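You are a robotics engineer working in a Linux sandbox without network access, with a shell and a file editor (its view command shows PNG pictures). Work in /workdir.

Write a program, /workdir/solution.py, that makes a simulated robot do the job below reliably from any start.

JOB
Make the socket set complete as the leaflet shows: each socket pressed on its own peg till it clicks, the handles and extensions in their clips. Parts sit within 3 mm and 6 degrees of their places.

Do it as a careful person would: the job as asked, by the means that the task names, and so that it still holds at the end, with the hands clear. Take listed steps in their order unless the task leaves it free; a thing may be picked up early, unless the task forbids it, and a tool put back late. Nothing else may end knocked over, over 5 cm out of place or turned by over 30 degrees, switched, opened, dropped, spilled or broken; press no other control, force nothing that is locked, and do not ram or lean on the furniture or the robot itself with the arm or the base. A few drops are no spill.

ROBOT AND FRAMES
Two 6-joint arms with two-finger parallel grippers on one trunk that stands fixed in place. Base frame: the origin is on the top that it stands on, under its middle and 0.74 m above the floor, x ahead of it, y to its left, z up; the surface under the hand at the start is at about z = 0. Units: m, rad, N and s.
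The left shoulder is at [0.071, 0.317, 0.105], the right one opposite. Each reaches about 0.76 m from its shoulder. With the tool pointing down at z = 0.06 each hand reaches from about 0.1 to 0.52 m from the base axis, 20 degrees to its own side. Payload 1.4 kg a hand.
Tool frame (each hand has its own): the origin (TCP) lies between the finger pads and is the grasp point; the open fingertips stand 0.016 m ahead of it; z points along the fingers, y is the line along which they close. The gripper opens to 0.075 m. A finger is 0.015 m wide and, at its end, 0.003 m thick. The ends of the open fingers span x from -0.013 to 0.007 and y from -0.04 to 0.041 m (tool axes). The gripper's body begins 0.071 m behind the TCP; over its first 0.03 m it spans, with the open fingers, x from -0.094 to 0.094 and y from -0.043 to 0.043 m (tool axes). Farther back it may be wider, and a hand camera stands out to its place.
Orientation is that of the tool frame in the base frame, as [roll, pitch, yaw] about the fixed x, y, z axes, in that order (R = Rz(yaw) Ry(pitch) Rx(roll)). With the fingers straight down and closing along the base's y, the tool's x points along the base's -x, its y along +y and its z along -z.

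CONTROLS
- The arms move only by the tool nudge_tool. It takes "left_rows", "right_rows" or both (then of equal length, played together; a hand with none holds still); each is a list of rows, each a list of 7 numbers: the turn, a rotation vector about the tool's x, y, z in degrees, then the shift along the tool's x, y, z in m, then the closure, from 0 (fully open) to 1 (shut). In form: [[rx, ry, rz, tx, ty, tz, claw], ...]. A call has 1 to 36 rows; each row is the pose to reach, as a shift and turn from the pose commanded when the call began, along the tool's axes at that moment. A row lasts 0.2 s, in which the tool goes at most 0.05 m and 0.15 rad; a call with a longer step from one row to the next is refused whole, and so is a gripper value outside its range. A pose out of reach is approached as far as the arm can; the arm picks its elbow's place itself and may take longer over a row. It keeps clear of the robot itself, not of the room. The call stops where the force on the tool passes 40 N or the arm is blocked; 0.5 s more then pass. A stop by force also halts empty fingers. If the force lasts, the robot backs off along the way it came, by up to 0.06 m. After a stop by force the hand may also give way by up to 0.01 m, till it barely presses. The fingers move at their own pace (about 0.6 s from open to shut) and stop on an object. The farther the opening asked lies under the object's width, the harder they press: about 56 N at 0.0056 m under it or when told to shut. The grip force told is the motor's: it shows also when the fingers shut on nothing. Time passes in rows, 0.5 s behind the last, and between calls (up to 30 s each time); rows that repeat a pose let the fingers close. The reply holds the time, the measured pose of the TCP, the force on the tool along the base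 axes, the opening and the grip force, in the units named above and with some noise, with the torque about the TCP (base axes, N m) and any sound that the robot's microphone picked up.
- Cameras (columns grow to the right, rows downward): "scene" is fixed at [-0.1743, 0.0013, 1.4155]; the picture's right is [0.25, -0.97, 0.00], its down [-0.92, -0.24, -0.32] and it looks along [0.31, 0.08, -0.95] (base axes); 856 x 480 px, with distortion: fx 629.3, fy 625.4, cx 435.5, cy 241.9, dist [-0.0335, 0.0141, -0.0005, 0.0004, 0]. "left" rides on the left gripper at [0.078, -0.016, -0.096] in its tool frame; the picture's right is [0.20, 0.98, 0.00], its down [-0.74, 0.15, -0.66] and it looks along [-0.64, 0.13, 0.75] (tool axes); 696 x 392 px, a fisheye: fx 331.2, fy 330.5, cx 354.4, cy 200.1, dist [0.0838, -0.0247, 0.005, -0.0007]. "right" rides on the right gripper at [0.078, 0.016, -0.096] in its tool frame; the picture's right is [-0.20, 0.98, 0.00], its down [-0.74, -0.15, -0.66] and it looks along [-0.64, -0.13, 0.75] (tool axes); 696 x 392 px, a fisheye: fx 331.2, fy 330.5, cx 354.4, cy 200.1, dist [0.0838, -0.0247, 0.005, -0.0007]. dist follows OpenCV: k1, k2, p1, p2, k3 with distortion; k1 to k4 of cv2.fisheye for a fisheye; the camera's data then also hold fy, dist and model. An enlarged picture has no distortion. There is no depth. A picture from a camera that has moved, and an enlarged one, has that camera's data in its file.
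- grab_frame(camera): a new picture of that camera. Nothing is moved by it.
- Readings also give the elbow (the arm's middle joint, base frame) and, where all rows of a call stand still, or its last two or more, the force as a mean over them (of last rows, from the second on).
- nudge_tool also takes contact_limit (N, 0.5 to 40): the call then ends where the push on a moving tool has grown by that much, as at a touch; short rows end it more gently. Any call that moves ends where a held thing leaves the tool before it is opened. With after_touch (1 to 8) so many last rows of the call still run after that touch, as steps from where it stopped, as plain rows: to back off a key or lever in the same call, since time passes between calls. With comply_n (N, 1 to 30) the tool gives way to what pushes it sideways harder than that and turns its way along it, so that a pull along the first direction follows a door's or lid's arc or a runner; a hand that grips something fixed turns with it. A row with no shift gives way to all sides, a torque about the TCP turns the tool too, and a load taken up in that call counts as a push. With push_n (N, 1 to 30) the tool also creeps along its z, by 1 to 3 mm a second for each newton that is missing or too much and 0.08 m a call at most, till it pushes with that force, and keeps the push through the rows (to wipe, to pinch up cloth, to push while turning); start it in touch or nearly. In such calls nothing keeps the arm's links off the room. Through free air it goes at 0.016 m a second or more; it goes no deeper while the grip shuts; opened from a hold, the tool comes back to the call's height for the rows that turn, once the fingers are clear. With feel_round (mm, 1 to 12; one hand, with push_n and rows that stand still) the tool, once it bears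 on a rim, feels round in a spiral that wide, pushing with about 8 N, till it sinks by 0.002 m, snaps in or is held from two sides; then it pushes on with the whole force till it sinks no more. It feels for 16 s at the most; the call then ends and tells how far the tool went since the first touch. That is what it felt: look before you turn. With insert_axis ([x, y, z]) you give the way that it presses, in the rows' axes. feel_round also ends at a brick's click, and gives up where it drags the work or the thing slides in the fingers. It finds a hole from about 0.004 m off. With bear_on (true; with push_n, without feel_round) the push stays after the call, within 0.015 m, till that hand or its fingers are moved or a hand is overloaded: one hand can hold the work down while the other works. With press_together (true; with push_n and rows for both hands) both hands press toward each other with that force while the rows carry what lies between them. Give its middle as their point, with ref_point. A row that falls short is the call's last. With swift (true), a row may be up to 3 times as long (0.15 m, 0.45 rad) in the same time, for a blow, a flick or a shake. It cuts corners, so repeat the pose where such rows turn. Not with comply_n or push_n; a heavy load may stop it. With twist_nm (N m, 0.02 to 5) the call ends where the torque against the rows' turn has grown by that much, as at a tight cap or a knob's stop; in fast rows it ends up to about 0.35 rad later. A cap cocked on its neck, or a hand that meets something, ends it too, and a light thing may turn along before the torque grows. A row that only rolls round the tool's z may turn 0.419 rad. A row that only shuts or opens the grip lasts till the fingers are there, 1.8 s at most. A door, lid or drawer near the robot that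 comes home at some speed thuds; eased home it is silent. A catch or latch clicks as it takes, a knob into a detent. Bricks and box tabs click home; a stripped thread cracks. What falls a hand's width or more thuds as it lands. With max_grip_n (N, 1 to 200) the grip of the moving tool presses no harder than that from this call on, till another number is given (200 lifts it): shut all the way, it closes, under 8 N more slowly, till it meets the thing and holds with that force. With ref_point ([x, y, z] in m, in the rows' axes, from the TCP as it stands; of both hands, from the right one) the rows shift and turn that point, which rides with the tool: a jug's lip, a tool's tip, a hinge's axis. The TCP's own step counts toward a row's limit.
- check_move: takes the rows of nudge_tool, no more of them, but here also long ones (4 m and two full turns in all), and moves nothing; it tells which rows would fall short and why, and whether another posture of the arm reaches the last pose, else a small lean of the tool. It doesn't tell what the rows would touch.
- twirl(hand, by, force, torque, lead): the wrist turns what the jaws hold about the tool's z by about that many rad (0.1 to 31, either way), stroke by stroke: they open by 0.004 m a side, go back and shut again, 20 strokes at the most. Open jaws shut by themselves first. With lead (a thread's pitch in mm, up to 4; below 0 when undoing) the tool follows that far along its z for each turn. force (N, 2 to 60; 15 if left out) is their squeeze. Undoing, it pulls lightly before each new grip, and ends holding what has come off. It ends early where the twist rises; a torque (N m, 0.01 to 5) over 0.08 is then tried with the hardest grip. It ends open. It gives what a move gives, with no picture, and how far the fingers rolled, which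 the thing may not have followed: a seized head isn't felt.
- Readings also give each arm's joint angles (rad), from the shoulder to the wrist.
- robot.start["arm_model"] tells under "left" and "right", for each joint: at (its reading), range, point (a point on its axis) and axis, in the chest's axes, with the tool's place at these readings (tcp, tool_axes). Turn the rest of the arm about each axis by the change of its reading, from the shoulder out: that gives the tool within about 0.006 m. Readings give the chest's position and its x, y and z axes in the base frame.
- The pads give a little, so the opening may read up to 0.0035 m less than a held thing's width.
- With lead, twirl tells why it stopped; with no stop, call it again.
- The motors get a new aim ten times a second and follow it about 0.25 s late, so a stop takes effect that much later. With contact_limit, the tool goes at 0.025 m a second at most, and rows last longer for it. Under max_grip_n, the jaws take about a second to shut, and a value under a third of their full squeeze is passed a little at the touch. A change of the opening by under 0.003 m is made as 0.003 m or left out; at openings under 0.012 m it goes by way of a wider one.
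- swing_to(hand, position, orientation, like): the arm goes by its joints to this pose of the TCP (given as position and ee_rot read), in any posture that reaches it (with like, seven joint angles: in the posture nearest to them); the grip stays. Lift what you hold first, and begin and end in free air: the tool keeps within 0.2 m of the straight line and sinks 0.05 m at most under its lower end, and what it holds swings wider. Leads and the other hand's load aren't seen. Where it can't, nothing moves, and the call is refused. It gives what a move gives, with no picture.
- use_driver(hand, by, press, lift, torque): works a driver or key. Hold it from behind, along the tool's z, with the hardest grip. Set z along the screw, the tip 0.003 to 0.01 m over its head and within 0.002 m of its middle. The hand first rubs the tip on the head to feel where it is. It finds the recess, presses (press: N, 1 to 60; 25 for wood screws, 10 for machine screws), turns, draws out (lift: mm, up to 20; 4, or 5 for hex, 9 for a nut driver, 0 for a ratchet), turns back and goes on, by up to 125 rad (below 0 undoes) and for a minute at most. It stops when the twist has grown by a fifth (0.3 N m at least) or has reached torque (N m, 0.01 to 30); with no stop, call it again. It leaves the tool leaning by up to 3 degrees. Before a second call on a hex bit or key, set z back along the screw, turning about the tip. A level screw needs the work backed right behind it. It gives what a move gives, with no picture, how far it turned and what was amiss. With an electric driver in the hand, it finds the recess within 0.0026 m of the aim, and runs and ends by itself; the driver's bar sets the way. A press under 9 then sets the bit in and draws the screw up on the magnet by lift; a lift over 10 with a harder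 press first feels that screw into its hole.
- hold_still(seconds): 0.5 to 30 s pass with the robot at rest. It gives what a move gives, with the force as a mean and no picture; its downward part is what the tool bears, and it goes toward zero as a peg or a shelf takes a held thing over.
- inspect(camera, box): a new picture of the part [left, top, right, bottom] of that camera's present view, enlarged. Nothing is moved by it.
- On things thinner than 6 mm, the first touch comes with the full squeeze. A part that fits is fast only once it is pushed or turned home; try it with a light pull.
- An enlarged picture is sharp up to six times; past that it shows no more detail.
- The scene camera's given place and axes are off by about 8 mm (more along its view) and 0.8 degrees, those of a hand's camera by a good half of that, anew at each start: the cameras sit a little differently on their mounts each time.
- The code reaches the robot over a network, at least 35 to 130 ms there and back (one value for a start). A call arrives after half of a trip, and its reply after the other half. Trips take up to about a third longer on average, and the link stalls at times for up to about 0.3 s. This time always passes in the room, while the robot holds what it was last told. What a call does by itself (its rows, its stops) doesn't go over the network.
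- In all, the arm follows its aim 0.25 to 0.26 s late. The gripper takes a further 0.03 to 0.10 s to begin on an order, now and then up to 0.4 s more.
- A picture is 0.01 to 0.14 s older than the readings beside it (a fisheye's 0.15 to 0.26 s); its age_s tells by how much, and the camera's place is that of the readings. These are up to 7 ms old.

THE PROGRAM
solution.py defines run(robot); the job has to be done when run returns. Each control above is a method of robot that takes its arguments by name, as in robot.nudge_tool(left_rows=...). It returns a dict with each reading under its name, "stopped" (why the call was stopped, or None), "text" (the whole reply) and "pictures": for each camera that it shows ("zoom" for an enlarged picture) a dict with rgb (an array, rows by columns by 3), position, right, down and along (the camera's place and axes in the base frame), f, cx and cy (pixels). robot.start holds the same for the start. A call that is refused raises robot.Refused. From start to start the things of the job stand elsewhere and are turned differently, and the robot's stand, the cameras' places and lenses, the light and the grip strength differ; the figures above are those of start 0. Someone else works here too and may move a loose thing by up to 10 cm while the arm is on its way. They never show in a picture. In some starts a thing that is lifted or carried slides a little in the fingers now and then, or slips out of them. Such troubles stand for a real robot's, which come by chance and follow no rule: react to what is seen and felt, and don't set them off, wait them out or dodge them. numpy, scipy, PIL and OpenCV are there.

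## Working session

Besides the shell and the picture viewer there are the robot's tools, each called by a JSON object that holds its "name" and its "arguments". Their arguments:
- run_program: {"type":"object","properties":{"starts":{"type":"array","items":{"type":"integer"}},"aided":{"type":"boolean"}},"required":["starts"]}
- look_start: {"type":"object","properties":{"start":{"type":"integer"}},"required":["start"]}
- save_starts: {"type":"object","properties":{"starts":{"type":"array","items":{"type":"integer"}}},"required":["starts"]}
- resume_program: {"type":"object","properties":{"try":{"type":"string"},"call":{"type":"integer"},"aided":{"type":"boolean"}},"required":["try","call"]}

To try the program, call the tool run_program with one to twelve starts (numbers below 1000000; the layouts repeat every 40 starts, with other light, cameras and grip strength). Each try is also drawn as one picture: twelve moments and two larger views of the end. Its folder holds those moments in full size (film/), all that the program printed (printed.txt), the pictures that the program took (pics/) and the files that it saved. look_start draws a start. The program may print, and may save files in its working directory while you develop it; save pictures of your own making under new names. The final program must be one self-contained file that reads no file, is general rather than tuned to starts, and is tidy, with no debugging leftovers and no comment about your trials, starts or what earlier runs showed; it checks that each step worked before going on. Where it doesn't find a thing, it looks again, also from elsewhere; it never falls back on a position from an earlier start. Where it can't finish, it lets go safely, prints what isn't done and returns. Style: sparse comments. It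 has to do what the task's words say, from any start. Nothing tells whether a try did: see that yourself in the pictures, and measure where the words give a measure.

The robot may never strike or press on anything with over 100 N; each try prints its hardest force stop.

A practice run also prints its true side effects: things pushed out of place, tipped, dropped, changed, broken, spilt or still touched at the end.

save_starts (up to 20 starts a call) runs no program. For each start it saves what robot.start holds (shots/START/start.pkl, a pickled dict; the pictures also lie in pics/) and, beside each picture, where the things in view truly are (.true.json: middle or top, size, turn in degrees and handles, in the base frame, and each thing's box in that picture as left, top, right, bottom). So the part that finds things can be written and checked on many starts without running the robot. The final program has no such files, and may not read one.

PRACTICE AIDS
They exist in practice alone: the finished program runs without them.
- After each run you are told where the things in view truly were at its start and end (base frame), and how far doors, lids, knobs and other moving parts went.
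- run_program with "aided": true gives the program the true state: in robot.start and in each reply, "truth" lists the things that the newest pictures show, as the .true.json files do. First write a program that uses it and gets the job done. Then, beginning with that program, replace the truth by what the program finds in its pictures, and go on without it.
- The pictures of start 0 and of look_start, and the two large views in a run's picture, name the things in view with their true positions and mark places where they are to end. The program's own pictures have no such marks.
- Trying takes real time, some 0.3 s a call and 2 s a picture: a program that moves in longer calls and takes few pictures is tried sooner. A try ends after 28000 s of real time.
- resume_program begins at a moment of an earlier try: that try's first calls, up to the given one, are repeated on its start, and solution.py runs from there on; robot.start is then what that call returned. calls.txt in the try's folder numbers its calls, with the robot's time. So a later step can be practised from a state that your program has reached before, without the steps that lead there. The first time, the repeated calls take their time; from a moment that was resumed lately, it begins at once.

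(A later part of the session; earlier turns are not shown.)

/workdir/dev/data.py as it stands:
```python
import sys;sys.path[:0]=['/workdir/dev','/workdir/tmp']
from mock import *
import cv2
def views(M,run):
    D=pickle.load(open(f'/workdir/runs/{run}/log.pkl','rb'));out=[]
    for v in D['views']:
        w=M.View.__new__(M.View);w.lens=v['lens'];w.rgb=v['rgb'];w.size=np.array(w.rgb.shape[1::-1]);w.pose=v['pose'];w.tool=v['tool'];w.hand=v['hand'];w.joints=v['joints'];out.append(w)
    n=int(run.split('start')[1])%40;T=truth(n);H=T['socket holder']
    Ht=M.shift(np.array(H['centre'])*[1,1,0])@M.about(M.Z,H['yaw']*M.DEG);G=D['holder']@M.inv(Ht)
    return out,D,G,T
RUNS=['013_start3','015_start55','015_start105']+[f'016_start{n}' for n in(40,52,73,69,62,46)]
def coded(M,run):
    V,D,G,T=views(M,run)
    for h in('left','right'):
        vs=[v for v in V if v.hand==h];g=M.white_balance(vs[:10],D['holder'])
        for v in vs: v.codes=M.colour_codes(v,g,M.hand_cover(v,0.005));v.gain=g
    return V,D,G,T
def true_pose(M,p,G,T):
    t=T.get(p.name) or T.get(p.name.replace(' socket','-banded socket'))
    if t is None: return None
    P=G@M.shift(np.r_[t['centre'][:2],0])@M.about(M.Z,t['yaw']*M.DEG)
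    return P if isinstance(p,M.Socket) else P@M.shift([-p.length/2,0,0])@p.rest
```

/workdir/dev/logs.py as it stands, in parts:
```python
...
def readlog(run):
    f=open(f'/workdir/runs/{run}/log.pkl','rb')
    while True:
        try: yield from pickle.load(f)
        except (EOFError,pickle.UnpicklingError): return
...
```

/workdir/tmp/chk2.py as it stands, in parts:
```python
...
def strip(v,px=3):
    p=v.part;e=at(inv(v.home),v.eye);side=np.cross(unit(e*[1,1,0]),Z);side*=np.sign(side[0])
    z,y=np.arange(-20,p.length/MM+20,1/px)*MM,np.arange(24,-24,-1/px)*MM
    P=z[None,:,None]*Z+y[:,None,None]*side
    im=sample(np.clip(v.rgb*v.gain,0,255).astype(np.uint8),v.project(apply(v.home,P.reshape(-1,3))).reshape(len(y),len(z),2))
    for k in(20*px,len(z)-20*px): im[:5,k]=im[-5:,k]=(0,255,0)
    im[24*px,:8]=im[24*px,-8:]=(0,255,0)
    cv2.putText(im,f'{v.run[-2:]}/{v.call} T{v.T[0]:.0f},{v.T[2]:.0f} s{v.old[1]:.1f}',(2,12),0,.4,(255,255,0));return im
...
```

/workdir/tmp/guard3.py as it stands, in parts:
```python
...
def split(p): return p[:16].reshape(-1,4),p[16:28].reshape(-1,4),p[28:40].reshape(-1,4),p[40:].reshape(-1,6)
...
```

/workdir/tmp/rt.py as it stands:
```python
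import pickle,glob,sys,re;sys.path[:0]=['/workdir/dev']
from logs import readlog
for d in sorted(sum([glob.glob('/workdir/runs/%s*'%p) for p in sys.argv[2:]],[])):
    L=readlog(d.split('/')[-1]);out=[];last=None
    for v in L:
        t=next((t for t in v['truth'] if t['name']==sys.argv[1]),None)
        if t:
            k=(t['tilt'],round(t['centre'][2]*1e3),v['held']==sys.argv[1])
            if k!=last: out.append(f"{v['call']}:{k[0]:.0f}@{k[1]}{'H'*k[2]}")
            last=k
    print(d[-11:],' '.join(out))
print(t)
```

{"name": "run_program", "arguments": {"starts": [44,61,50,52,55,58], "aided": true}}

```text
start 44: the program ran to its end; ended at 1790 s after 895 calls; force stops 0; side effects: none; picture: runs/044_start44/film.png
truly, at the start (base frame, m): socket holder middle [0.287, 0.199, 0.018], turned -90.0 degrees; ratchet handle middle [0.438, 0.655, 0.017], turned 8.0 degrees; short extension middle [0.351, -0.189, 0.01], turned -91.0 degrees; long extension middle [0.272, -0.29, 0.009], turned 3.0 degrees; spinner handle middle [0.525, 0.398, 0.013], turned -125.0 degrees; red-banded socket middle [0.153, 0.443, 0.021], turned -99.0 degrees; orange-banded socket middle [0.123, -0.104, 0.021], turned -15.0 degrees; yellow-banded socket middle [0.217, 0.42, 0.021], turned 84.0 degrees; green-banded socket middle [0.285, -0.112, 0.021], turned 61.0 degrees; teal-banded socket middle [0.473, 0.53, 0.019], turned -158.0 degrees; blue-banded socket middle [0.125, -0.004, 0.019], turned -62.0 degrees; purple-banded socket middle [0.278, 0.61, 0.019], turned -45.0 degrees; pink-banded socket middle [0.391, -0.029, 0.019], turned 137.0 degrees; brown-banded socket middle [0.159, 0.518, 0.019], turned -44.0 degrees; white-banded socket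 middle [0.21, -0.085, 0.019], turned -34.0 degrees; black-banded socket middle [0.308, 0.543, 0.019], turned 126.0 degrees
truly, at the end (base frame, m): socket holder middle [0.287, 0.199, 0.018], turned -90.0 degrees; ratchet handle middle [0.248, 0.255, 0.036], turned -90.0 degrees; short extension middle [0.249, 0.075, 0.031], turned -90.0 degrees; long extension middle [0.204, 0.288, 0.031], turned -90.0 degrees; spinner handle middle [0.203, 0.112, 0.031], turned -90.0 degrees; red-banded socket middle [0.153, 0.443, 0.021], turned -99.0 degrees; orange-banded socket middle [0.123, -0.104, 0.021], turned -15.0 degrees; yellow-banded socket middle [0.217, 0.42, 0.021], turned 84.0 degrees; green-banded socket middle [0.285, -0.112, 0.021], turned 61.0 degrees; teal-banded socket middle [0.473, 0.53, 0.019], turned -158.0 degrees; blue-banded socket middle [0.125, -0.004, 0.019], turned -62.0 degrees; purple-banded socket middle [0.279, 0.609, 0.019], turned -46.0 degrees; pink-banded socket middle [0.391, -0.029, 0.019], turned 137.0 degrees; brown-banded socket middle [0.159, 0.518, 0.019], turned -44.0 degrees; white-banded socket middle [0.21, -0.085, 0.019], turned -34.0 degrees; black-banded socket middle [0.308, 0.543, 0.019], turned 126.0 degrees
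real 1490 calls 895

start 61: the program ran to its end; ended at 1716 s after 883 calls; force stops 0; side effects: none; picture: runs/044_start61/film.png
truly, at the start (base frame, m): socket holder middle [0.296, -0.114, 0.018], turned -91.0 degrees; ratchet handle middle [0.455, 0.35, 0.017], turned 14.0 degrees; short extension middle [0.42, -0.467, 0.01], turned -106.0 degrees; long extension middle [0.405, -0.56, 0.009], turned 5.0 degrees; spinner handle middle [0.491, 0.2, 0.013], turned -103.0 degrees; red-banded socket middle [0.173, 0.127, 0.021], turned -114.0 degrees; orange-banded socket middle [0.103, -0.471, 0.021], turned -44.0 degrees; yellow-banded socket middle [0.285, 0.186, 0.021], turned 70.0 degrees; green-banded socket middle [0.287, -0.436, 0.021], turned 73.0 degrees; teal-banded socket middle [0.352, 0.263, 0.019], turned -116.0 degrees; blue-banded socket middle [0.238, -0.352, 0.019], turned -79.0 degrees; purple-banded socket middle [0.236, 0.25, 0.019], turned 10.0 degrees; pink-banded socket middle [0.442, -0.315, 0.019], turned -179.0 degrees; brown-banded socket middle [0.206, 0.19, 0.019], turned -25.0 degrees; white-banded socket middle [0.138, -0.289, 0.019], turned -53.0 degrees; black-banded socket middle [0.285, 0.293, 0.019], turned 125.0 degrees
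truly, at the end (base frame, m): socket holder middle [0.296, -0.114, 0.018], turned -92.0 degrees; ratchet handle middle [0.261, -0.057, 0.035], turned -92.0 degrees; short extension middle [0.254, -0.237, 0.031], turned -92.0 degrees; long extension middle [0.215, -0.023, 0.031], turned -91.0 degrees; spinner handle middle [0.208, -0.198, 0.031], turned -92.0 degrees; red-banded socket middle [0.173, 0.127, 0.021], turned -114.0 degrees; orange-banded socket middle [0.103, -0.471, 0.021], turned -44.0 degrees; yellow-banded socket middle [0.285, 0.186, 0.021], turned 70.0 degrees; green-banded socket middle [0.287, -0.436, 0.021], turned 73.0 degrees; teal-banded socket middle [0.352, 0.263, 0.019], turned -116.0 degrees; blue-banded socket middle [0.238, -0.352, 0.019], turned -79.0 degrees; purple-banded socket middle [0.236, 0.25, 0.019], turned 10.0 degrees; pink-banded socket middle [0.442, -0.315, 0.019], turned -179.0 degrees; brown-banded socket middle [0.206, 0.19, 0.019], turned -25.0 degrees; white-banded socket middle [0.138, -0.289, 0.019], turned -53.0 degrees; black-banded socket middle [0.285, 0.293, 0.019], turned 125.0 degrees
real 1419 calls 883

start 50: the program ran to its end; ended at 1688 s after 888 calls; force stops 0; side effects: none; picture: runs/044_start50/film.png
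truly, at the start (base frame, m): socket holder middle [0.345, -0.118, 0.018], turned -94.0 degrees; ratchet handle middle [0.271, 0.369, 0.017], turned 4.0 degrees; short extension middle [0.481, -0.387, 0.01], turned -59.0 degrees; long extension middle [0.316, -0.581, 0.009], turned -13.0 degrees; spinner handle middle [0.419, 0.203, 0.013], turned -78.0 degrees; red-banded socket middle [0.126, 0.002, 0.021], turned -100.0 degrees; orange-banded socket middle [0.15, -0.39, 0.021], turned -39.0 degrees; yellow-banded socket middle [0.149, 0.126, 0.021], turned 43.0 degrees; green-banded socket middle [0.289, -0.422, 0.021], turned 58.0 degrees; teal-banded socket middle [0.332, 0.248, 0.019], turned -161.0 degrees; blue-banded socket middle [0.217, -0.362, 0.019], turned -97.0 degrees; purple-banded socket middle [0.225, 0.302, 0.019], turned 23.0 degrees; pink-banded socket middle [0.41, -0.377, 0.019], turned 167.0 degrees; brown-banded socket middle [0.343, 0.2, 0.019], turned -14.0 degrees; white-banded socket middle [0.228, -0.419, 0.019], turned -55.0 degrees; black-banded socket middle [0.309, 0.299, 0.019], turned 118.0 degrees
truly, at the end (base frame, m): socket holder middle [0.345, -0.117, 0.018], turned -94.0 degrees; ratchet handle middle [0.312, -0.059, 0.036], turned -94.0 degrees; short extension middle [0.299, -0.239, 0.031], turned -93.0 degrees; long extension middle [0.267, -0.023, 0.031], turned -93.0 degrees; spinner handle middle [0.255, -0.2, 0.031], turned -93.0 degrees; red-banded socket middle [0.126, 0.002, 0.021], turned -100.0 degrees; orange-banded socket middle [0.15, -0.39, 0.021], turned -39.0 degrees; yellow-banded socket middle [0.149, 0.126, 0.021], turned 43.0 degrees; green-banded socket middle [0.289, -0.422, 0.021], turned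 58.0 degrees; teal-banded socket middle [0.332, 0.248, 0.019], turned -161.0 degrees; blue-banded socket middle [0.217, -0.362, 0.019], turned -97.0 degrees; purple-banded socket middle [0.225, 0.302, 0.019], turned 23.0 degrees; pink-banded socket middle [0.41, -0.377, 0.019], turned 167.0 degrees; brown-banded socket middle [0.343, 0.2, 0.019], turned -14.0 degrees; white-banded socket middle [0.228, -0.419, 0.019], turned -55.0 degrees; black-banded socket middle [0.309, 0.299, 0.019], turned 118.0 degrees
real 1387 calls 888

start 52: the program ran to its end; ended at 1518 s after 812 calls; force stops 0; side effects: none; picture: runs/044_start52/film.png
truly, at the start (base frame, m): socket holder middle [0.288, 0.084, 0.018], turned -87.0 degrees; ratchet handle middle [0.264, 0.569, 0.017], turned 1.0 degrees; short extension middle [0.348, -0.236, 0.01], turned -82.0 degrees; long extension middle [0.319, -0.367, 0.009], turned -16.0 degrees; spinner handle middle [0.401, 0.398, 0.013], turned -90.0 degrees; red-banded socket middle [0.153, 0.314, 0.021], turned -91.0 degrees; orange-banded socket middle [0.175, -0.294, 0.021], turned -22.0 degrees; yellow-banded socket middle [0.276, 0.388, 0.021], turned 103.0 degrees; green-banded socket middle [0.287, -0.234, 0.021], turned 74.0 degrees; teal-banded socket middle [0.335, 0.473, 0.019], turned -135.0 degrees; blue-banded socket middle [0.083, -0.076, 0.019], turned -67.0 degrees; purple-banded socket middle [0.152, 0.418, 0.019], turned 9.0 degrees; pink-banded socket middle [0.39, -0.149, 0.019], turned 156.0 degrees; brown-banded socket middle [0.218, 0.399, 0.019], turned -54.0 degrees; white-banded socket middle [0.133, -0.156, 0.019], turned -71.0 degrees; black-banded socket middle [0.219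, 0.472, 0.019], turned 74.0 degrees
truly, at the end (base frame, m): socket holder middle [0.288, 0.084, 0.018], turned -87.0 degrees; ratchet handle middle [0.247, 0.138, 0.036], turned -87.0 degrees; short extension middle [0.257, -0.04, 0.031], turned -87.0 degrees; long extension middle [0.199, 0.167, 0.031], turned -87.0 degrees; spinner handle middle [0.209, -0.009, 0.031], turned -86.0 degrees; red-banded socket middle [0.153, 0.314, 0.021], turned -91.0 degrees; orange-banded socket middle [0.175, -0.294, 0.021], turned -22.0 degrees; yellow-banded socket middle [0.276, 0.388, 0.021], turned 103.0 degrees; green-banded socket middle [0.287, -0.234, 0.021], turned 74.0 degrees; teal-banded socket middle [0.335, 0.473, 0.019], turned -135.0 degrees; blue-banded socket middle [0.083, -0.076, 0.019], turned -67.0 degrees; purple-banded socket middle [0.152, 0.418, 0.019], turned 9.0 degrees; pink-banded socket middle [0.39, -0.149, 0.019], turned 156.0 degrees; brown-banded socket middle [0.218, 0.399, 0.019], turned -54.0 degrees; white-banded socket middle [0.133, -0.156, 0.019], turned -71.0 degrees; black-banded socket middle [0.219, 0.472, 0.019], turned 74.0 degrees
real 1287 calls 812

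start 55: the program ran to its end; ended at 1725 s after 869 calls; force stops 0; side effects: none; picture: runs/044_start55/film.png
truly, at the start (base frame, m): socket holder middle [0.276, -0.224, 0.018], turned -85.0 degrees; ratchet handle middle [0.245, 0.243, 0.017], turned -13.0 degrees; short extension middle [0.355, -0.583, 0.01], turned -83.0 degrees; long extension middle [0.323, -0.666, 0.009], turned -1.0 degrees; spinner handle middle [0.513, 0.058, 0.013], turned -115.0 degrees; red-banded socket middle [0.152, 0.02, 0.021], turned -71.0 degrees; orange-banded socket middle [0.096, -0.535, 0.021], turned 28.0 degrees; yellow-banded socket middle [0.279, 0.099, 0.021], turned 68.0 degrees; green-banded socket middle [0.3, -0.523, 0.021], turned 75.0 degrees; teal-banded socket middle [0.342, 0.152, 0.019], turned -137.0 degrees; blue-banded socket middle [0.168, -0.483, 0.019], turned -103.0 degrees; purple-banded socket middle [0.156, 0.088, 0.019], turned 19.0 degrees; pink-banded socket middle [0.368, -0.457, 0.019], turned -177.0 degrees; brown-banded socket middle [0.08, -0.038, 0.019], turned -12.0 degrees; white-banded socket middle [0.161, -0.533, 0.019], turned -72.0 degrees; black-banded socket middle [0.281, 0.161, 0.019], turned 118.0 degrees
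truly, at the end (base frame, m): socket holder middle [0.276, -0.224, 0.018], turned -85.0 degrees; ratchet handle middle [0.232, -0.171, 0.036], turned -85.0 degrees; short extension middle [0.248, -0.349, 0.031], turned -85.0 degrees; long extension middle [0.185, -0.142, 0.031], turned -86.0 degrees; spinner handle middle [0.2, -0.317, 0.031], turned -85.0 degrees; red-banded socket middle [0.152, 0.02, 0.021], turned -71.0 degrees; orange-banded socket middle [0.096, -0.535, 0.021], turned 28.0 degrees; yellow-banded socket middle [0.279, 0.099, 0.021], turned 68.0 degrees; green-banded socket middle [0.3, -0.523, 0.021], turned 75.0 degrees; teal-banded socket middle [0.342, 0.152, 0.019], turned -137.0 degrees; blue-banded socket middle [0.168, -0.483, 0.019], turned -103.0 degrees; purple-banded socket middle [0.156, 0.088, 0.019], turned 19.0 degrees; pink-banded socket middle [0.368, -0.457, 0.019], turned -177.0 degrees; brown-banded socket middle [0.08, -0.038, 0.019], turned -12.0 degrees; white-banded socket middle [0.161, -0.533, 0.019], turned -72.0 degrees; black-banded socket middle [0.281, 0.161, 0.019], turned 118.0 degrees
real 1415 calls 869

start 58: the program ran to its end; ended at 1628 s after 851 calls; force stops 0; side effects: none; picture: runs/044_start58/film.png
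truly, at the start (base frame, m): socket holder middle [0.289, 0.184, 0.018], turned -99.0 degrees; ratchet handle middle [0.281, 0.671, 0.017], turned -11.0 degrees; short extension middle [0.365, -0.179, 0.01], turned -84.0 degrees; long extension middle [0.199, -0.261, 0.009], turned -2.0 degrees; spinner handle middle [0.432, 0.512, 0.013], turned -96.0 degrees; red-banded socket middle [0.154, 0.427, 0.021], turned -91.0 degrees; orange-banded socket middle [0.143, -0.193, 0.021], turned 8.0 degrees; yellow-banded socket middle [0.294, 0.487, 0.021], turned 66.0 degrees; green-banded socket middle [0.288, -0.134, 0.021], turned 71.0 degrees; teal-banded socket middle [0.367, 0.556, 0.019], turned -137.0 degrees; blue-banded socket middle [0.2, -0.065, 0.019], turned -76.0 degrees; purple-banded socket middle [0.087, 0.446, 0.019], turned -42.0 degrees; pink-banded socket middle [0.331, -0.058, 0.019], turned 175.0 degrees; brown-banded socket middle [0.197, 0.52, 0.019], turned -49.0 degrees; white-banded socket middle [0.109, -0.015, 0.019], turned -56.0 degrees; black-banded socket middle [0.227, 0.436, 0.019], turned 123.0 degrees
truly, at the end (base frame, m): socket holder middle [0.295, 0.196, 0.018], turned -101.0 degrees; ratchet handle middle [0.268, 0.258, 0.036], turned -101.0 degrees; short extension middle [0.234, 0.081, 0.031], turned -101.0 degrees; long extension middle [0.229, 0.3, 0.031], turned -101.0 degrees; spinner handle middle [0.196, 0.127, 0.031], turned -101.0 degrees; red-banded socket middle [0.154, 0.427, 0.021], turned -91.0 degrees; orange-banded socket middle [0.143, -0.193, 0.021], turned 8.0 degrees; green-banded socket middle [0.288, -0.134, 0.021], turned 71.0 degrees; blue-banded socket middle [0.2, -0.065, 0.019], turned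 -76.0 degrees; purple-banded socket middle [0.087, 0.446, 0.019], turned -42.0 degrees; pink-banded socket middle [0.331, -0.058, 0.019], turned 175.0 degrees; white-banded socket middle [0.109, -0.015, 0.019], turned -56.0 degrees; black-banded socket middle [0.224, 0.435, 0.019], turned 124.0 degrees; grey-banded socket middle [0.201, -0.167, 0.019], turned 83.0 degrees; red-banded deep socket middle [0.269, 0.465, 0.015], turned 50.0 degrees; yellow-banded deep socket middle [0.271, -0.062, 0.033], turned 43.0 degrees
real 1354 calls 851
```

```bash
cd /workdir; ./ev.sh 044 1300 | sed 's/[0-9]* retry[0-9] [^;]*; //g'; cat > tmp/tr6.py <<'EOF'
import glob,re,sys
num=lambda s:[float(x) for x in re.findall(r'-?\d+\.?\d*',s)]
n=0;bad=[];U={}
for d in sorted(glob.glob('/workdir/runs/%s*'%sys.argv[1])):
    L=[re.sub(' +',' ',l.strip()) for l in open(d+'/notes.txt')];cur=None
    for l in L:
        c,t=l.split(' ',1)
        if t.startswith('TRIAL'): cur=dict(name=t.split()[1][:2],e=num(t)[-1],c=c)
        elif t.startswith('TROUBLE'): cur=None
        elif cur and t.split()[0] in('dip','draw','lay','push'): cur[t.split()[0]]=num(t)
        elif cur and 'push' in cur and t.startswith('VS'):
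            if 'true' in t:
                v=num(t);n+=1;U.setdefault(cur['name'],[]).append(v[3])
                if v[5]>{'ra':7}.get(cur['name'],1) or abs(v[3])>2.8: bad.append(f"{d[-2:]}/{cur['c']} {cur['name']} e{cur['e']:.0f} "+' '.join(f"{cur[k][0]:.0f},{cur[k][2]:.0f},{cur[k][3]:.0f}" for k in('dip','draw','lay','push'))+f' T{v[3]:.0f},{v[5]:.0f}')
            cur=None
import numpy as np
print(n,len(bad),{k:np.percentile(u,[10,50,90]).round(1).tolist() for k,u in U.items()});print('\n'.join(bad))
EOF
python tmp/tr6.py 044; python tmp/rt.py "ratchet handle" 044 | sed 's/ [0-9]*:[0-9]*@\([^3][0-9]H\?\|3.H\)//g' | cut -c1-200 | head -6
```

```text
== 044_start44
363 T missed short extension; 401 T missed short extension; 440 stopped in row 3 (left hand): the held thing left the tool; the comman; 440 T slip left hand; 480 T missed short extension; 517 T missed short extension; 555 T missed short extension; 645 id ratchet handle 7.74; 730 stopped in row 5 (left hand): the held thing left the tool; the comman; 730 T slip left hand; 809 id spinner handle 8.46; 815 stopped in row 5 (left hand): the held thing left the tool; the comman; 815 T slip left hand; 847 id spinner handle 7.56; 884 retry3 spinner handle left 8.42 home
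== 044_start50
122 id orange 5.1; 211 check 0.28 0.25; 213 check 0.43 0.0; 377 id short extension 8.9; 510 id ratchet handle 8.97; 623 id spinner handle 8.45; 746 id long extension 8.53; 843 id short extension 9.22; 875 retry3 short extension right 5.03 home
== 044_start52
382 id short extension 9.03; 517 id ratchet handle 8.51; 646 id spinner handle 7.85; 770 id long extension 8.57; 801 retry3 long extension left 8.08 home
== 044_start55
369 T missed short extension; 428 id short extension 9.24; 554 id ratchet handle 8.32; 671 id spinner handle 8.18; 750 stopped in row 3 (right hand): the held thing left the tool; the comma; 750 T slip right hand; 817 id long extension 9.06; 856 retry3 long extension right 6.69 home
== 044_start58
212 check 0.08 -3.5; 214 check 0.11 -3.25; 299 id ratchet handle 5.49; 463 check 0.12 -4.0; 465 check 0.07 -3.75; 531 id long extension 8.52; 609 T missed short extension; 673 id short extension 8.63; 803 id ratchet handle 7.75; 840 retry3 ratchet handle left 9.19 home
== 044_start61
354 T missed short extension; 384 T slip right hand; 415 T missed short extension; 472 id short extension 8.66; 607 id ratchet handle 8.66; 717 id spinner handle 8.42; 838 id long extension 8.34; 872 retry3 long extension left 8.35 home
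141 14 {'sh': [-1.5, -0.2, 1.2], 'ra': [-1.2, -0.7, -0.4], 'sp': [-1.3, -0.8, 0.1], 'lo': [-11.2, -1.1, 0.7]}
50/395 sh e-2 4,0,8 0,-2,9 1,0,1 2,-2,1 T0,2
52/282 lo e-4 1,9,3 -12,8,3 -24,6,-2 -25,4,-2 T-27,4
52/390 sh e-1 3,4,7 -6,2,8 -5,8,0 -6,7,-0 T5,8
52/400 sh e2 3,5,8 -8,2,8 -8,8,0 -9,8,-0 T5,8
55/305 lo e4 5,4,5 -2,-0,6 -2,5,0 -2,5,0 T6,2
58/125 sh e-3 2,0,7 -1,-1,9 2,-0,1 -0,-4,0 T-1,2
58/173 ra e-4 5,2,3 -9,-4,3 -9,-1,1 -8,-1,1 T-14,10
58/186 ra e-3 3,-2,3 1,-5,5 0,-1,0 1,-1,0 T-4,10
58/198 ra e-0 4,-2,3 -8,-2,3 -8,0,-0 -8,0,-0 T-10,10
58/429 lo e-2 4,1,5 -5,0,6 -4,1,1 -4,2,1 T-15,4
58/441 lo e-3 3,1,5 -4,-0,6 -2,1,1 -3,2,1 T-14,4
58/451 lo e0 3,1,5 -8,1,5 -7,2,1 -7,2,1 T-16,4
61/481 sh e2 4,3,8 -5,-1,8 -4,-0,1 -4,-0,1 T2,4
61/492 sh e-0 4,3,8 -3,-1,8 -1,-0,1 -1,-0,1 T2,4
044_start44 210:3@36 404:4@36 688:0@36 733:6@36 892:7@36
044_start50 211:15@35 553:2@36 652:3@36 763:4@36 773:5@36 787:6@36 860:7@36 870:8@36
044_start52 208:11@36 237:12@36 248:13@36 261:13@35 293:14@35 305:15@35 563:1@36 689:2@36
044_start55 229:0@36 339:1@36 408:3@36 445:4@36 468:5@36 600:4@36 690:5@36 715:6@36 753:9@36 839:10@36 864:11@36
044_start58 348:7@36 380:9@36 383:15@35 848:1@36
044_start61 214:3@36 358:4@36 454:5@36 649:15@35
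```

```bash
cd /workdir; python tmp/rt.py "ratchet handle" 044 | head -6 | sed 's/\( [0-9]*:[0-9]*@3[56]\)\( [0-9]*:[0-9]*@3[56]\)\+\b\([^H]\|$\)/\1\3/g' | cut -c1-420; python - <<'EOF'
import sys;sys.path[:0]=['/workdir/dev']
from logs import *
last=None;o=[]
for d in readlog('044_start58'):
    for t in d['truth']:
        if 'holder' in t['name']:
            k=(t['centre'][:2],t['yaw'])
            if k!=last: o.append(f"{d['call']} {k}")
            last=k
print(o)
EOF
awk '$1>=195 && $1<=209' runs/044_start50/notes.txt | grep -v " in \[\|holder 0\|CHECK" | cut -c1-120 | sed 's/\.0\b//g; s/, /,/g; s/  */ /g'; grep -h MOVED runs/044*/notes.txt
```

```text
044_start44 6:1@17 176:1@57H 186:2@36H 189:2@58H 197:2@36H 200:2@57H 210:3@36 609:1@17 654:1@55H 663:1@36H 666:1@56H 674:1@36H 677:0@57H 688:0@36
044_start50 6:1@17 178:1@60H 187:1@36H 190:1@56H 198:6@36H 201:6@59H 211:15@35 474:1@17 519:2@54H 528:1@36H 531:1@57H 538:1@36H 541:2@52H 553:2@36
044_start52 6:1@17 170:2@55H 180:2@36H 183:2@56H 193:5@36H 196:5@57H 208:11@36 478:1@17 527:1@55H 536:1@36H 539:1@55H 547:1@36H 550:1@56H 563:1@36
044_start55 6:1@17 185:1@48H 196:0@36H 199:2@53H 209:0@36H 212:1@56H 229:0@36 518:1@17 564:4@55H 576:5@36H 579:4@55H 586:4@36H 589:3@57H 600:4@36
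044_start58 6:1@17 175:1@56H 185:3@40H 188:4@58H 197:3@40H 200:4@60H 212:8@40 263:1@17 309:1@50H 319:2@36H 322:2@54H 331:5@36H 334:5@55H 348:7@36 769:1@17 813:2@56H 823:1@36H 826:2@55H 834:2@36H 837:2@55H 848:1@36
044_start61 6:1@17 172:1@53H 183:2@36H 186:2@56H 197:2@36H 200:2@55H 214:3@36 572:1@17 617:2@56H 625:2@36H 628:3@55H 636:3@36H 639:3@57H 649:15@35
['6 ([0.289, 0.184], -99.0)', '263 ([0.295, 0.196], -101.0)']
195 lay [5.5,0.1,-0.3] 0.85 0.11
196 push [5.8,-1.3,-5.6] 1.2 0.75
198 VS est [5.6,1,-3.4] true [-1.1,-1,5.5] tilt 6 yaw -94
199 TRIAL ratchet handle 0
201 VS est [-0.4,-0.7,20.4] true [-5.1,-1.3,28.5] tilt 6 yaw -95
203 down [-1,-0.4,0.5] [0.6,-0.7,-0.9] 3.18
203 dip [3.4,-1.7,-1.2] 3.18 0.3
204 draw [3.6,-0.7,-5.1] 5.36 -0.53
205 lay [3,-0.1,-2.7] 0.31 0.37
206 push [2.8,-1.8,-5.2] 0.48 0.93
309 MOVED [7.8, 10.9, 0.0]
```

```bash
cd /workdir; f(){ awk -v a=$2 -v b=$3 '$1>=a && $1<=b' runs/$1/notes.txt | grep -v " in \[\|holder 0\|CHECK" | cut -c1-130 | sed 's/\.0\b//g; s/, /,/g; s/  */ /g'; }; f 044_start58 214 300; f 044_start44 340 402; grep -h -B1 "missed short" runs/044*/notes.txt | grep width | cut -c1-100; cat > sh.sh <<'EOF'
#!/bin/bash
awk -v a=$2 -v b=$3 '$1>=a && $1<=b' /workdir/runs/$1/notes.txt | grep -v " in \[\|holder 0\|CHECK" | cut -c1-${4:-130} | sed 's/\.0\b//g; s/, /,/g; s/  */ /g'
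EOF
chmod +x sh.sh; awk '$1>=243 && $1<=262' runs/044_start58/calls.txt | cut -c1-100 | head -5
```

```text
214 check 0.11 -3.25
214 VS est [-0,-0,0] true [-10.4,-0.8,9.5] tilt 8 yaw -100
232 seek ratchet handle [31.5,-16.8] [273.1,269.9,31.1] [-0.2,-1,-0]
248 seek ratchet handle [41,-20.7] [271.1,261.7,37.4] [-0.2,-1,-0]
248 VS est [-11.7,0.6,6.9] true [-10.4,-0.8,9.5] tilt 8 yaw -100
248 LEG ratchet handle left 11.66 rest
250 spot ratchet handle 0.52 0.67 [4.8,-4.6,0]
250 VS est [-8,3.1,6.9] true [-10.4,-0.8,9.5] tilt 8 yaw -100
253 width left -0.9 [-0.4,-2.7,2.3] [-0,90,0]
281 seek ratchet handle [35.4,-26] [194.8,582.5,15.9] [-1,-0.1,0]
299 seek ratchet handle [40.5,-29] [194.4,583.3,15.9] [-1,-0.1,0]
299 identify ratchet handle 5.49
299 VS est [-319.5,-130.9,-19.2] true [-301.4,-144.4,-13.5] tilt 1 yaw -177
299 LEG ratchet handle left 9.68 home
344 seek short extension [48.3,49.4] [226,81.4,32.2] [0,-1,0.1]
356 seek short extension [44.1,45.3] [245.4,66.9,32.6] [0.1,-1,-0.1]
356 VS est [0.2,-3,2.1] true [-0.9,-0,0.5] tilt 15 yaw -90
356 LEG short extension left 6.56 rest
358 spot short extension 0.58 1.31 [-7,2.3,0]
358 VS est [-2.9,-5.8,2.1] true [-0.9,-0,0.5] tilt 15 yaw -90
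362 width left -16 [-9,8.9,-2.4] [109.6,0,-142.8]
363 TROUBLE missed the short extension
381 seek short extension [55,54.2] [224.5,74.7,26.4] [-0.1,-1,0]
393 seek short extension [46.9,47.9] [244.5,66.2,32.8] [0.1,-1,-0.1]
393 VS est [0.8,-3.9,2.3] true [0.1,-0,0.5] tilt 15 yaw -90
393 LEG short extension left 6.05 rest
395 spot short extension 0.62 1.3 [-13,-0.4,0]
395 VS est [0.1,-11.7,2.3] true [0.1,-0,0.5] tilt 15 yaw -90
400 width left -16 [-9.4,10.4,1.5] [109.6,0,-142.8]
401 TROUBLE missed the short extension
243 451.0 s nudge_tool
244 451.1 s grab_frame
245 453.8 s nudge_tool
246 453.9 s grab_frame
247 459.8 s nudge_tool
```

```bash
cd /workdir && wc -l src/*.py dev/*.py && cat mk.sh && cat src/a_geom.py src/b_model.py
```

```text
   113 src/a_geom.py
   127 src/b_model.py
   238 src/c_vision.py
   198 src/d_parts.py
   224 src/e_arm.py
   270 src/f_world.py
   135 src/f_zstray.py
   186 src/g_plan.py
   236 src/h_look.py
   258 src/i_job.py
    46 dev/base.py
    25 dev/cam.py
    22 dev/data.py
    66 dev/dbg.py
    23 dev/drops.py
    15 dev/exp1.py
    28 dev/exp2.py
    28 dev/exp3.py
    18 dev/exp4.py
    41 dev/exp5.py
    11 dev/exp6.py
    23 dev/exp7.py
    26 dev/kin.py
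    36 dev/lint.py
    29 dev/logs.py
    41 dev/mock.py
    13 dev/run_survey.py
    46 dev/smoke.py
    87 dev/track.py
     8 dev/x1.py
    35 dev/x2.py
    23 dev/x3.py
    33 dev/x4.py
    42 dev/x5.py
    29 dev/x6.py
  2779 total
#!/bin/bash
cd /workdir; cat src/*.py "$@" > solution.py; python dev/lint.py
"""Completes the socket set with both arms, guided by the hand cameras.

Poses are 4x4 matrices. Each arm is calibrated against the printed holder, so that both work in the holder's world.
"""
from contextlib import suppress
from dataclasses import dataclass
from functools import cache

import cv2
import numpy as np
from scipy.optimize import least_squares
from scipy.spatial.transform import Rotation

MM = 1e-3
DEG = np.pi / 180
X, Y, Z = np.eye(3)
inv = np.linalg.inv
norm = np.linalg.norm


class Trouble(Exception):
    """A step did not work; the part in hand, if any, is still to be dealt with."""


# ---------------------------------------------------------------- poses and kinematics

def shift(p):
    p = np.asarray(p, float)
    T = np.zeros(p.shape[:-1] + (4, 4)) + np.eye(4)
    T[..., :3, 3] = p
    return T


def turn(v):
    v = np.asarray(v, float)
    T = shift(0 * v)
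    T[..., :3, :3] = Rotation.from_rotvec(v.reshape(-1, 3)).as_matrix().reshape(v.shape + (3,))
    return T


def about(axis, angle):
    return turn(np.multiply.outer(angle, axis))


def untwist(v):
    return shift(v[..., :3]) @ turn(v[..., 3:])


def twist(T):
    v = Rotation.from_matrix(T[..., :3, :3].reshape(-1, 3, 3)).as_rotvec()
    return np.concatenate([T[..., :3, 3], v.reshape(T.shape[:-2] + (3,))], -1)


def apply(T, points):
    return np.asarray(points, float) @ T[..., :3, :3].swapaxes(-1, -2) + T[..., None, :3, 3]


def at(T, point):
    return (T[..., :3, :3] @ np.asarray(point, float)[..., None])[..., 0] + T[..., :3, 3]


def unit(v):
    return v / (norm(v, axis=-1, keepdims=True) + 1e-12)


def grid(*axes):
    return np.stack(np.meshgrid(*axes, indexing='ij'), -1).reshape(-1, len(axes))


def downward(p, yaw, tilt):
    """Tool pose at p with the fingers down, tilted towards the heading yaw."""
    return shift(p) @ about(Z, yaw) @ about(Y, np.pi - tilt)


LINKS = np.array([[0, 0, 0], [0.02, 0, 0], [0, 0, 0.264], [-0.06, 0, 0.245], [0, 0, 0.074], [0, 0, 0]])
AXES = (Z, Y, Y, Y, X, Z)
WRIST_TO_TCP = np.array([0.044, 0, 0.1663])
LOWEST = np.array([-2.583, -1.536, 0.44, -1.536, -1.536, -2.059])
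HIGHEST = np.array([2.583, 2.059, 3.054, 1.536, 1.536, 2.059])


def joint_frames(q):
    frames = [np.eye(4)]
    for j in range(6):
        frames.append(frames[-1] @ shift(LINKS[j]) @ about(AXES[j], q[..., j]))
    return frames[1:] + [frames[-1] @ shift(WRIST_TO_TCP)]


def forward(q):
    return joint_frames(q)[-1]


def inverse(T):
    """Joint angles for tool poses in the arm's own frame; beyond their range where out of reach."""
    wrist = at(T, -WRIST_TO_TCP)
    q1 = np.arctan2(wrist[..., 1], wrist[..., 0])
    M = about(Z, -q1) @ T
    pitch = np.arctan2(M[..., 0, 2], M[..., 2, 2]) % (2 * np.pi)
    x = norm(wrist[..., :2], axis=-1) - LINKS[1, 0] - LINKS[4, 2] * np.sin(pitch)
    z = wrist[..., 2] - LINKS[4, 2] * np.cos(pitch)
    upper, fore = norm(LINKS[2:4], axis=1)
    cosine = (x * x + z * z - upper ** 2 - fore ** 2) / (2 * upper * fore)
    bend = np.arccos(np.clip(cosine, -1, 1))
    q2 = np.arctan2(x, z) - np.arctan2(fore * np.sin(bend), upper + fore * np.cos(bend))
    q3 = bend + np.arctan2(-LINKS[3, 0], LINKS[3, 2])
    q5 = -np.arcsin(np.clip(M[..., 1, 2], -1, 1))
    return np.stack([q1, q2, q3, pitch - q2 - q3, q5, np.arctan2(M[..., 1, 0], M[..., 1, 1])], -1)


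def joint_room(q):
    return np.minimum(q - LOWEST, HIGHEST - q).min(-1)


# ---------------------------------------------------------------- the set

COLOURS = dict(red=(190, 45, 40), orange=(215, 120, 40), yellow=(210, 180, 60), green=(55, 140, 70),
               teal=(55, 160, 155), blue=(45, 90, 175), purple=(115, 70, 155), pink=(205, 130, 155),
               brown=(115, 72, 45), white=(205, 208, 205), black=(28, 28, 28), grey=(115, 122, 128),
               plate=(62, 65, 66), steel=(165, 172, 178), rim=(35, 65, 115), table=(135, 95, 85))
# How the parts' surfaces look, from deep shade to full light.
SHADES = dict(red=[(42, 2, 1), (115, 8, 3), (205, 55, 45)], orange=[(72, 32, 1), (160, 72, 3), (220, 120, 40)],
              yellow=[(62, 46, 1), (155, 120, 4), (210, 180, 65)], green=[(8, 42, 17), (20, 100, 40), (55, 145, 70)],
              teal=[(10, 42, 42), (24, 100, 100), (55, 165, 160)], blue=[(4, 20, 48), (10, 48, 112), (45, 92, 180)],
              purple=[(32, 15, 36), (68, 34, 78), (115, 70, 155)], pink=[(88, 45, 58), (160, 86, 112), (210, 135, 160)],
              brown=[(30, 13, 3), (72, 33, 9), (100, 55, 22)], white=[(96, 91, 88), (150, 146, 142), (225, 225, 222)],
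              grey=[(42, 42, 44), (70, 71, 75), (108, 113, 118)], black=[(2, 2, 2), (19, 13, 12), (40, 39, 39)],
              plate=[(42, 43, 44), (50, 52, 53)], rim=[(12, 25, 55), (45, 80, 140)], table=[(60, 34, 27), (125, 75, 63), (165, 120, 110)],
              bar=[(120, 122, 125), (160, 163, 165)], clip=[(35, 36, 38), (80, 83, 87)],
              steel=[(92, 94, 98), (150, 155, 160), (255, 255, 255)],
              metal=[(14, 15, 16), (60, 65, 70), (140, 145, 150), (255, 255, 255)],
              red_grip=[(55, 3, 2), (150, 15, 10), (205, 60, 52), (180, 72, 64), (135, 42, 37), (105, 22, 21)],
              yellow_grip=[(80, 60, 2), (165, 130, 5), (218, 182, 65), (200, 175, 110), (150, 122, 48)])
HOLDER_HALF = np.array([185, 112]) * MM
PLATE = 12 * MM
RIM_TOP, RIM_WIDTH = 16 * MM, 3.7 * MM
PEG_RADIUS = 6 * MM
PEG_TOP = 25 * MM
TALLEST = 80 * MM
LEAFLET_SIZE = np.array([0.42, 0.297])
LEAFLET_LEAN = 60 * DEG
LYING = about(Y, np.pi / 2) @ about(Z, np.pi)


@dataclass(eq=False)
class Part:
    """A solid of revolution about its own z axis, as (from, to, radius, colour) sections."""
    name: str
    sections: list
    home: np.ndarray
    pose: np.ndarray = None
    seated: bool = False
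    stray: bool = False  # not resting on the table in its ordinary way
    last_seen: np.ndarray = None

    @property
    def length(self):
        return self.sections[-1][1]

    @property
    def radius(self):
        return max(section[2] for section in self.sections)

    @property
    def weights(self):
        return np.array([(z1 - z0) * np.pi * r * r * (1.5e4 if 'grip' in str(colour) else 5e4) for z0, z1, r, colour in self.sections])

    @property
    def weight(self):
        return self.weights.sum()

    @property
    def balance(self):
        return np.average([(z0 + z1) / 2 for z0, z1, *_ in self.sections], weights=self.weights)

    def radius_at(self, z):
        return next(r for _, z1, r, _ in self.sections if z <= z1)

    @property
    def middle(self):
        return at(self.pose, Z * self.length / 2)

    @property
    def toppled(self):
        return isinstance(self, Socket) and self.pose[2, 2] < 0.7

    def lose(self):
        self.last_seen, self.pose, self.seated = self.middle, None, False


class Socket(Part):
    def __init__(self, colour, size, u, v, deep=False):
        height = 66 if deep else 42 if size >= 24 else 38
        top = 0.665 * size + 1
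        foot = min(max(top, 11), 15)
        body = 'black' if deep else 'steel'
        sections = [(0, 20, foot, body), (20, height - 14, top, body),
                    (height - 14, height - 2.8, top + 0.12, colour), (height - 2.8, height, top, body)]
        super().__init__(f'{"deep " if deep else ""}{colour} socket', [(a * MM, b * MM, r * MM, c) for a, b, r, c in sections],
                         shift([u * MM, v * MM, PLATE]))
        self.colour, self.deep, self.top_radius = colour, deep, top * MM
        self.key = self.sections[2]
        self.stances = [np.eye(4), shift(Z * self.radius) @ LYING, shift(Z * self.length) @ about(X, np.pi)]
        self.rest, self.on_its_side, self.upside_down = self.stances
        self.datum, self.clearance = 0.0, 17 * MM
        self.mounts = [(self.home[:3, 3], np.array([PEG_RADIUS, PEG_TOP - PLATE]))]


class Tool(Part):
    """Borders are where its leading colour ends, as (direction, corners of the profile)."""

    def __init__(self, name, sections, home, pitch, clips, grips, borders):
        super().__init__(name, [(a * MM, b * MM, r * MM, c) for a, b, r, c in sections], shift(np.r_[home, 30.5] * MM) @ LYING)
        self.clips, self.grips = np.array(clips) * MM, np.array(grips) * MM
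        self.borders = [(way, np.array(corners) * MM) for way, corners in borders]
        self.datum, self.clearance = self.clips.mean(), 14 * MM
        self.key = self.sections[self.sections[0][3] == 'steel']
        self.rest = shift(Z * self.sections[0][2]) @ about(Y, pitch * DEG) @ LYING
        self.stances = [self.rest]
        self.mounts = [(at(self.home, Z * z) - Z * 7.5 * MM, np.array([4 * MM, self.radius_at(z) + 4.7 * MM, 12 * MM])) for z in self.clips]
        self.mounts += [(at(self.home, Z * z) - Z * 10.5 * MM, np.array([1.5, 8, 8]) * MM) for z in (-3.3 * MM, self.length + 3.3 * MM)]


def make_parts():
    """All parts in the leaflet's order, with their homes in the holder's frame."""
    back_row = zip(('red', 'orange', 'yellow', 'green', 'teal', 'blue', 'purple', 'pink'),
                   (32, 30, 27, 24, 22, 19, 17, 15), (-150.6, -96.75, -46.15, 0.45, 43.7, 83.7, 120.3, 154.4))
    front_row = zip(('brown', 'white', 'black', 'grey', 'red', 'yellow', 'green', 'blue'),
                    (14, 13, 12, 10, 21, 19, 17, 13), (np.arange(8) - 3.5) * 43.33)
    return ([Socket(colour, size, u, 78) for colour, size, u in back_row]
            + [Socket(colour, size, u, 14, deep=u > 0) for colour, size, u in front_row]
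            + [Tool('short extension', [(0, 20, 11, 'steel'), (20, 76, 8, 'steel'), (76, 90, 6.4, 'steel')],
                    (78.9, -38), 3.0, (27.5, 61), (42, 44, 46), [(-1, [(0, 10.5)]), (1, [(90, 6.4)])]),
               Tool('ratchet handle', [(0, 98, 12.7, 'red_grip'), (98, 194, 7.5, 'steel'), (194, 230, 18, None)],
                    (-170.3, -38), 0.7, (30, 170), (122,), [(1, [(93, 11.8), (98.3, 8)])]),
               Tool('spinner handle', [(0, 80, 13, 'yellow_grip'), (80, 146, 8, 'steel'), (146, 160, 6.4, 'steel')],
                    (7.8, -84), 0.0, (25, 124.5), (62,), [(1, [(77, 13), (84, 8)])]),
               Tool('long extension', [(0, 20, 11, 'steel'), (20, 146, 8, 'steel'), (146, 160, 6.4, 'steel')],
                    (-168.2, -84), 1.7, (35, 125), (54, 64, 94, 106), [(-1, [(0, 10.5)]), (1, [(160, 6.4)])])])
```

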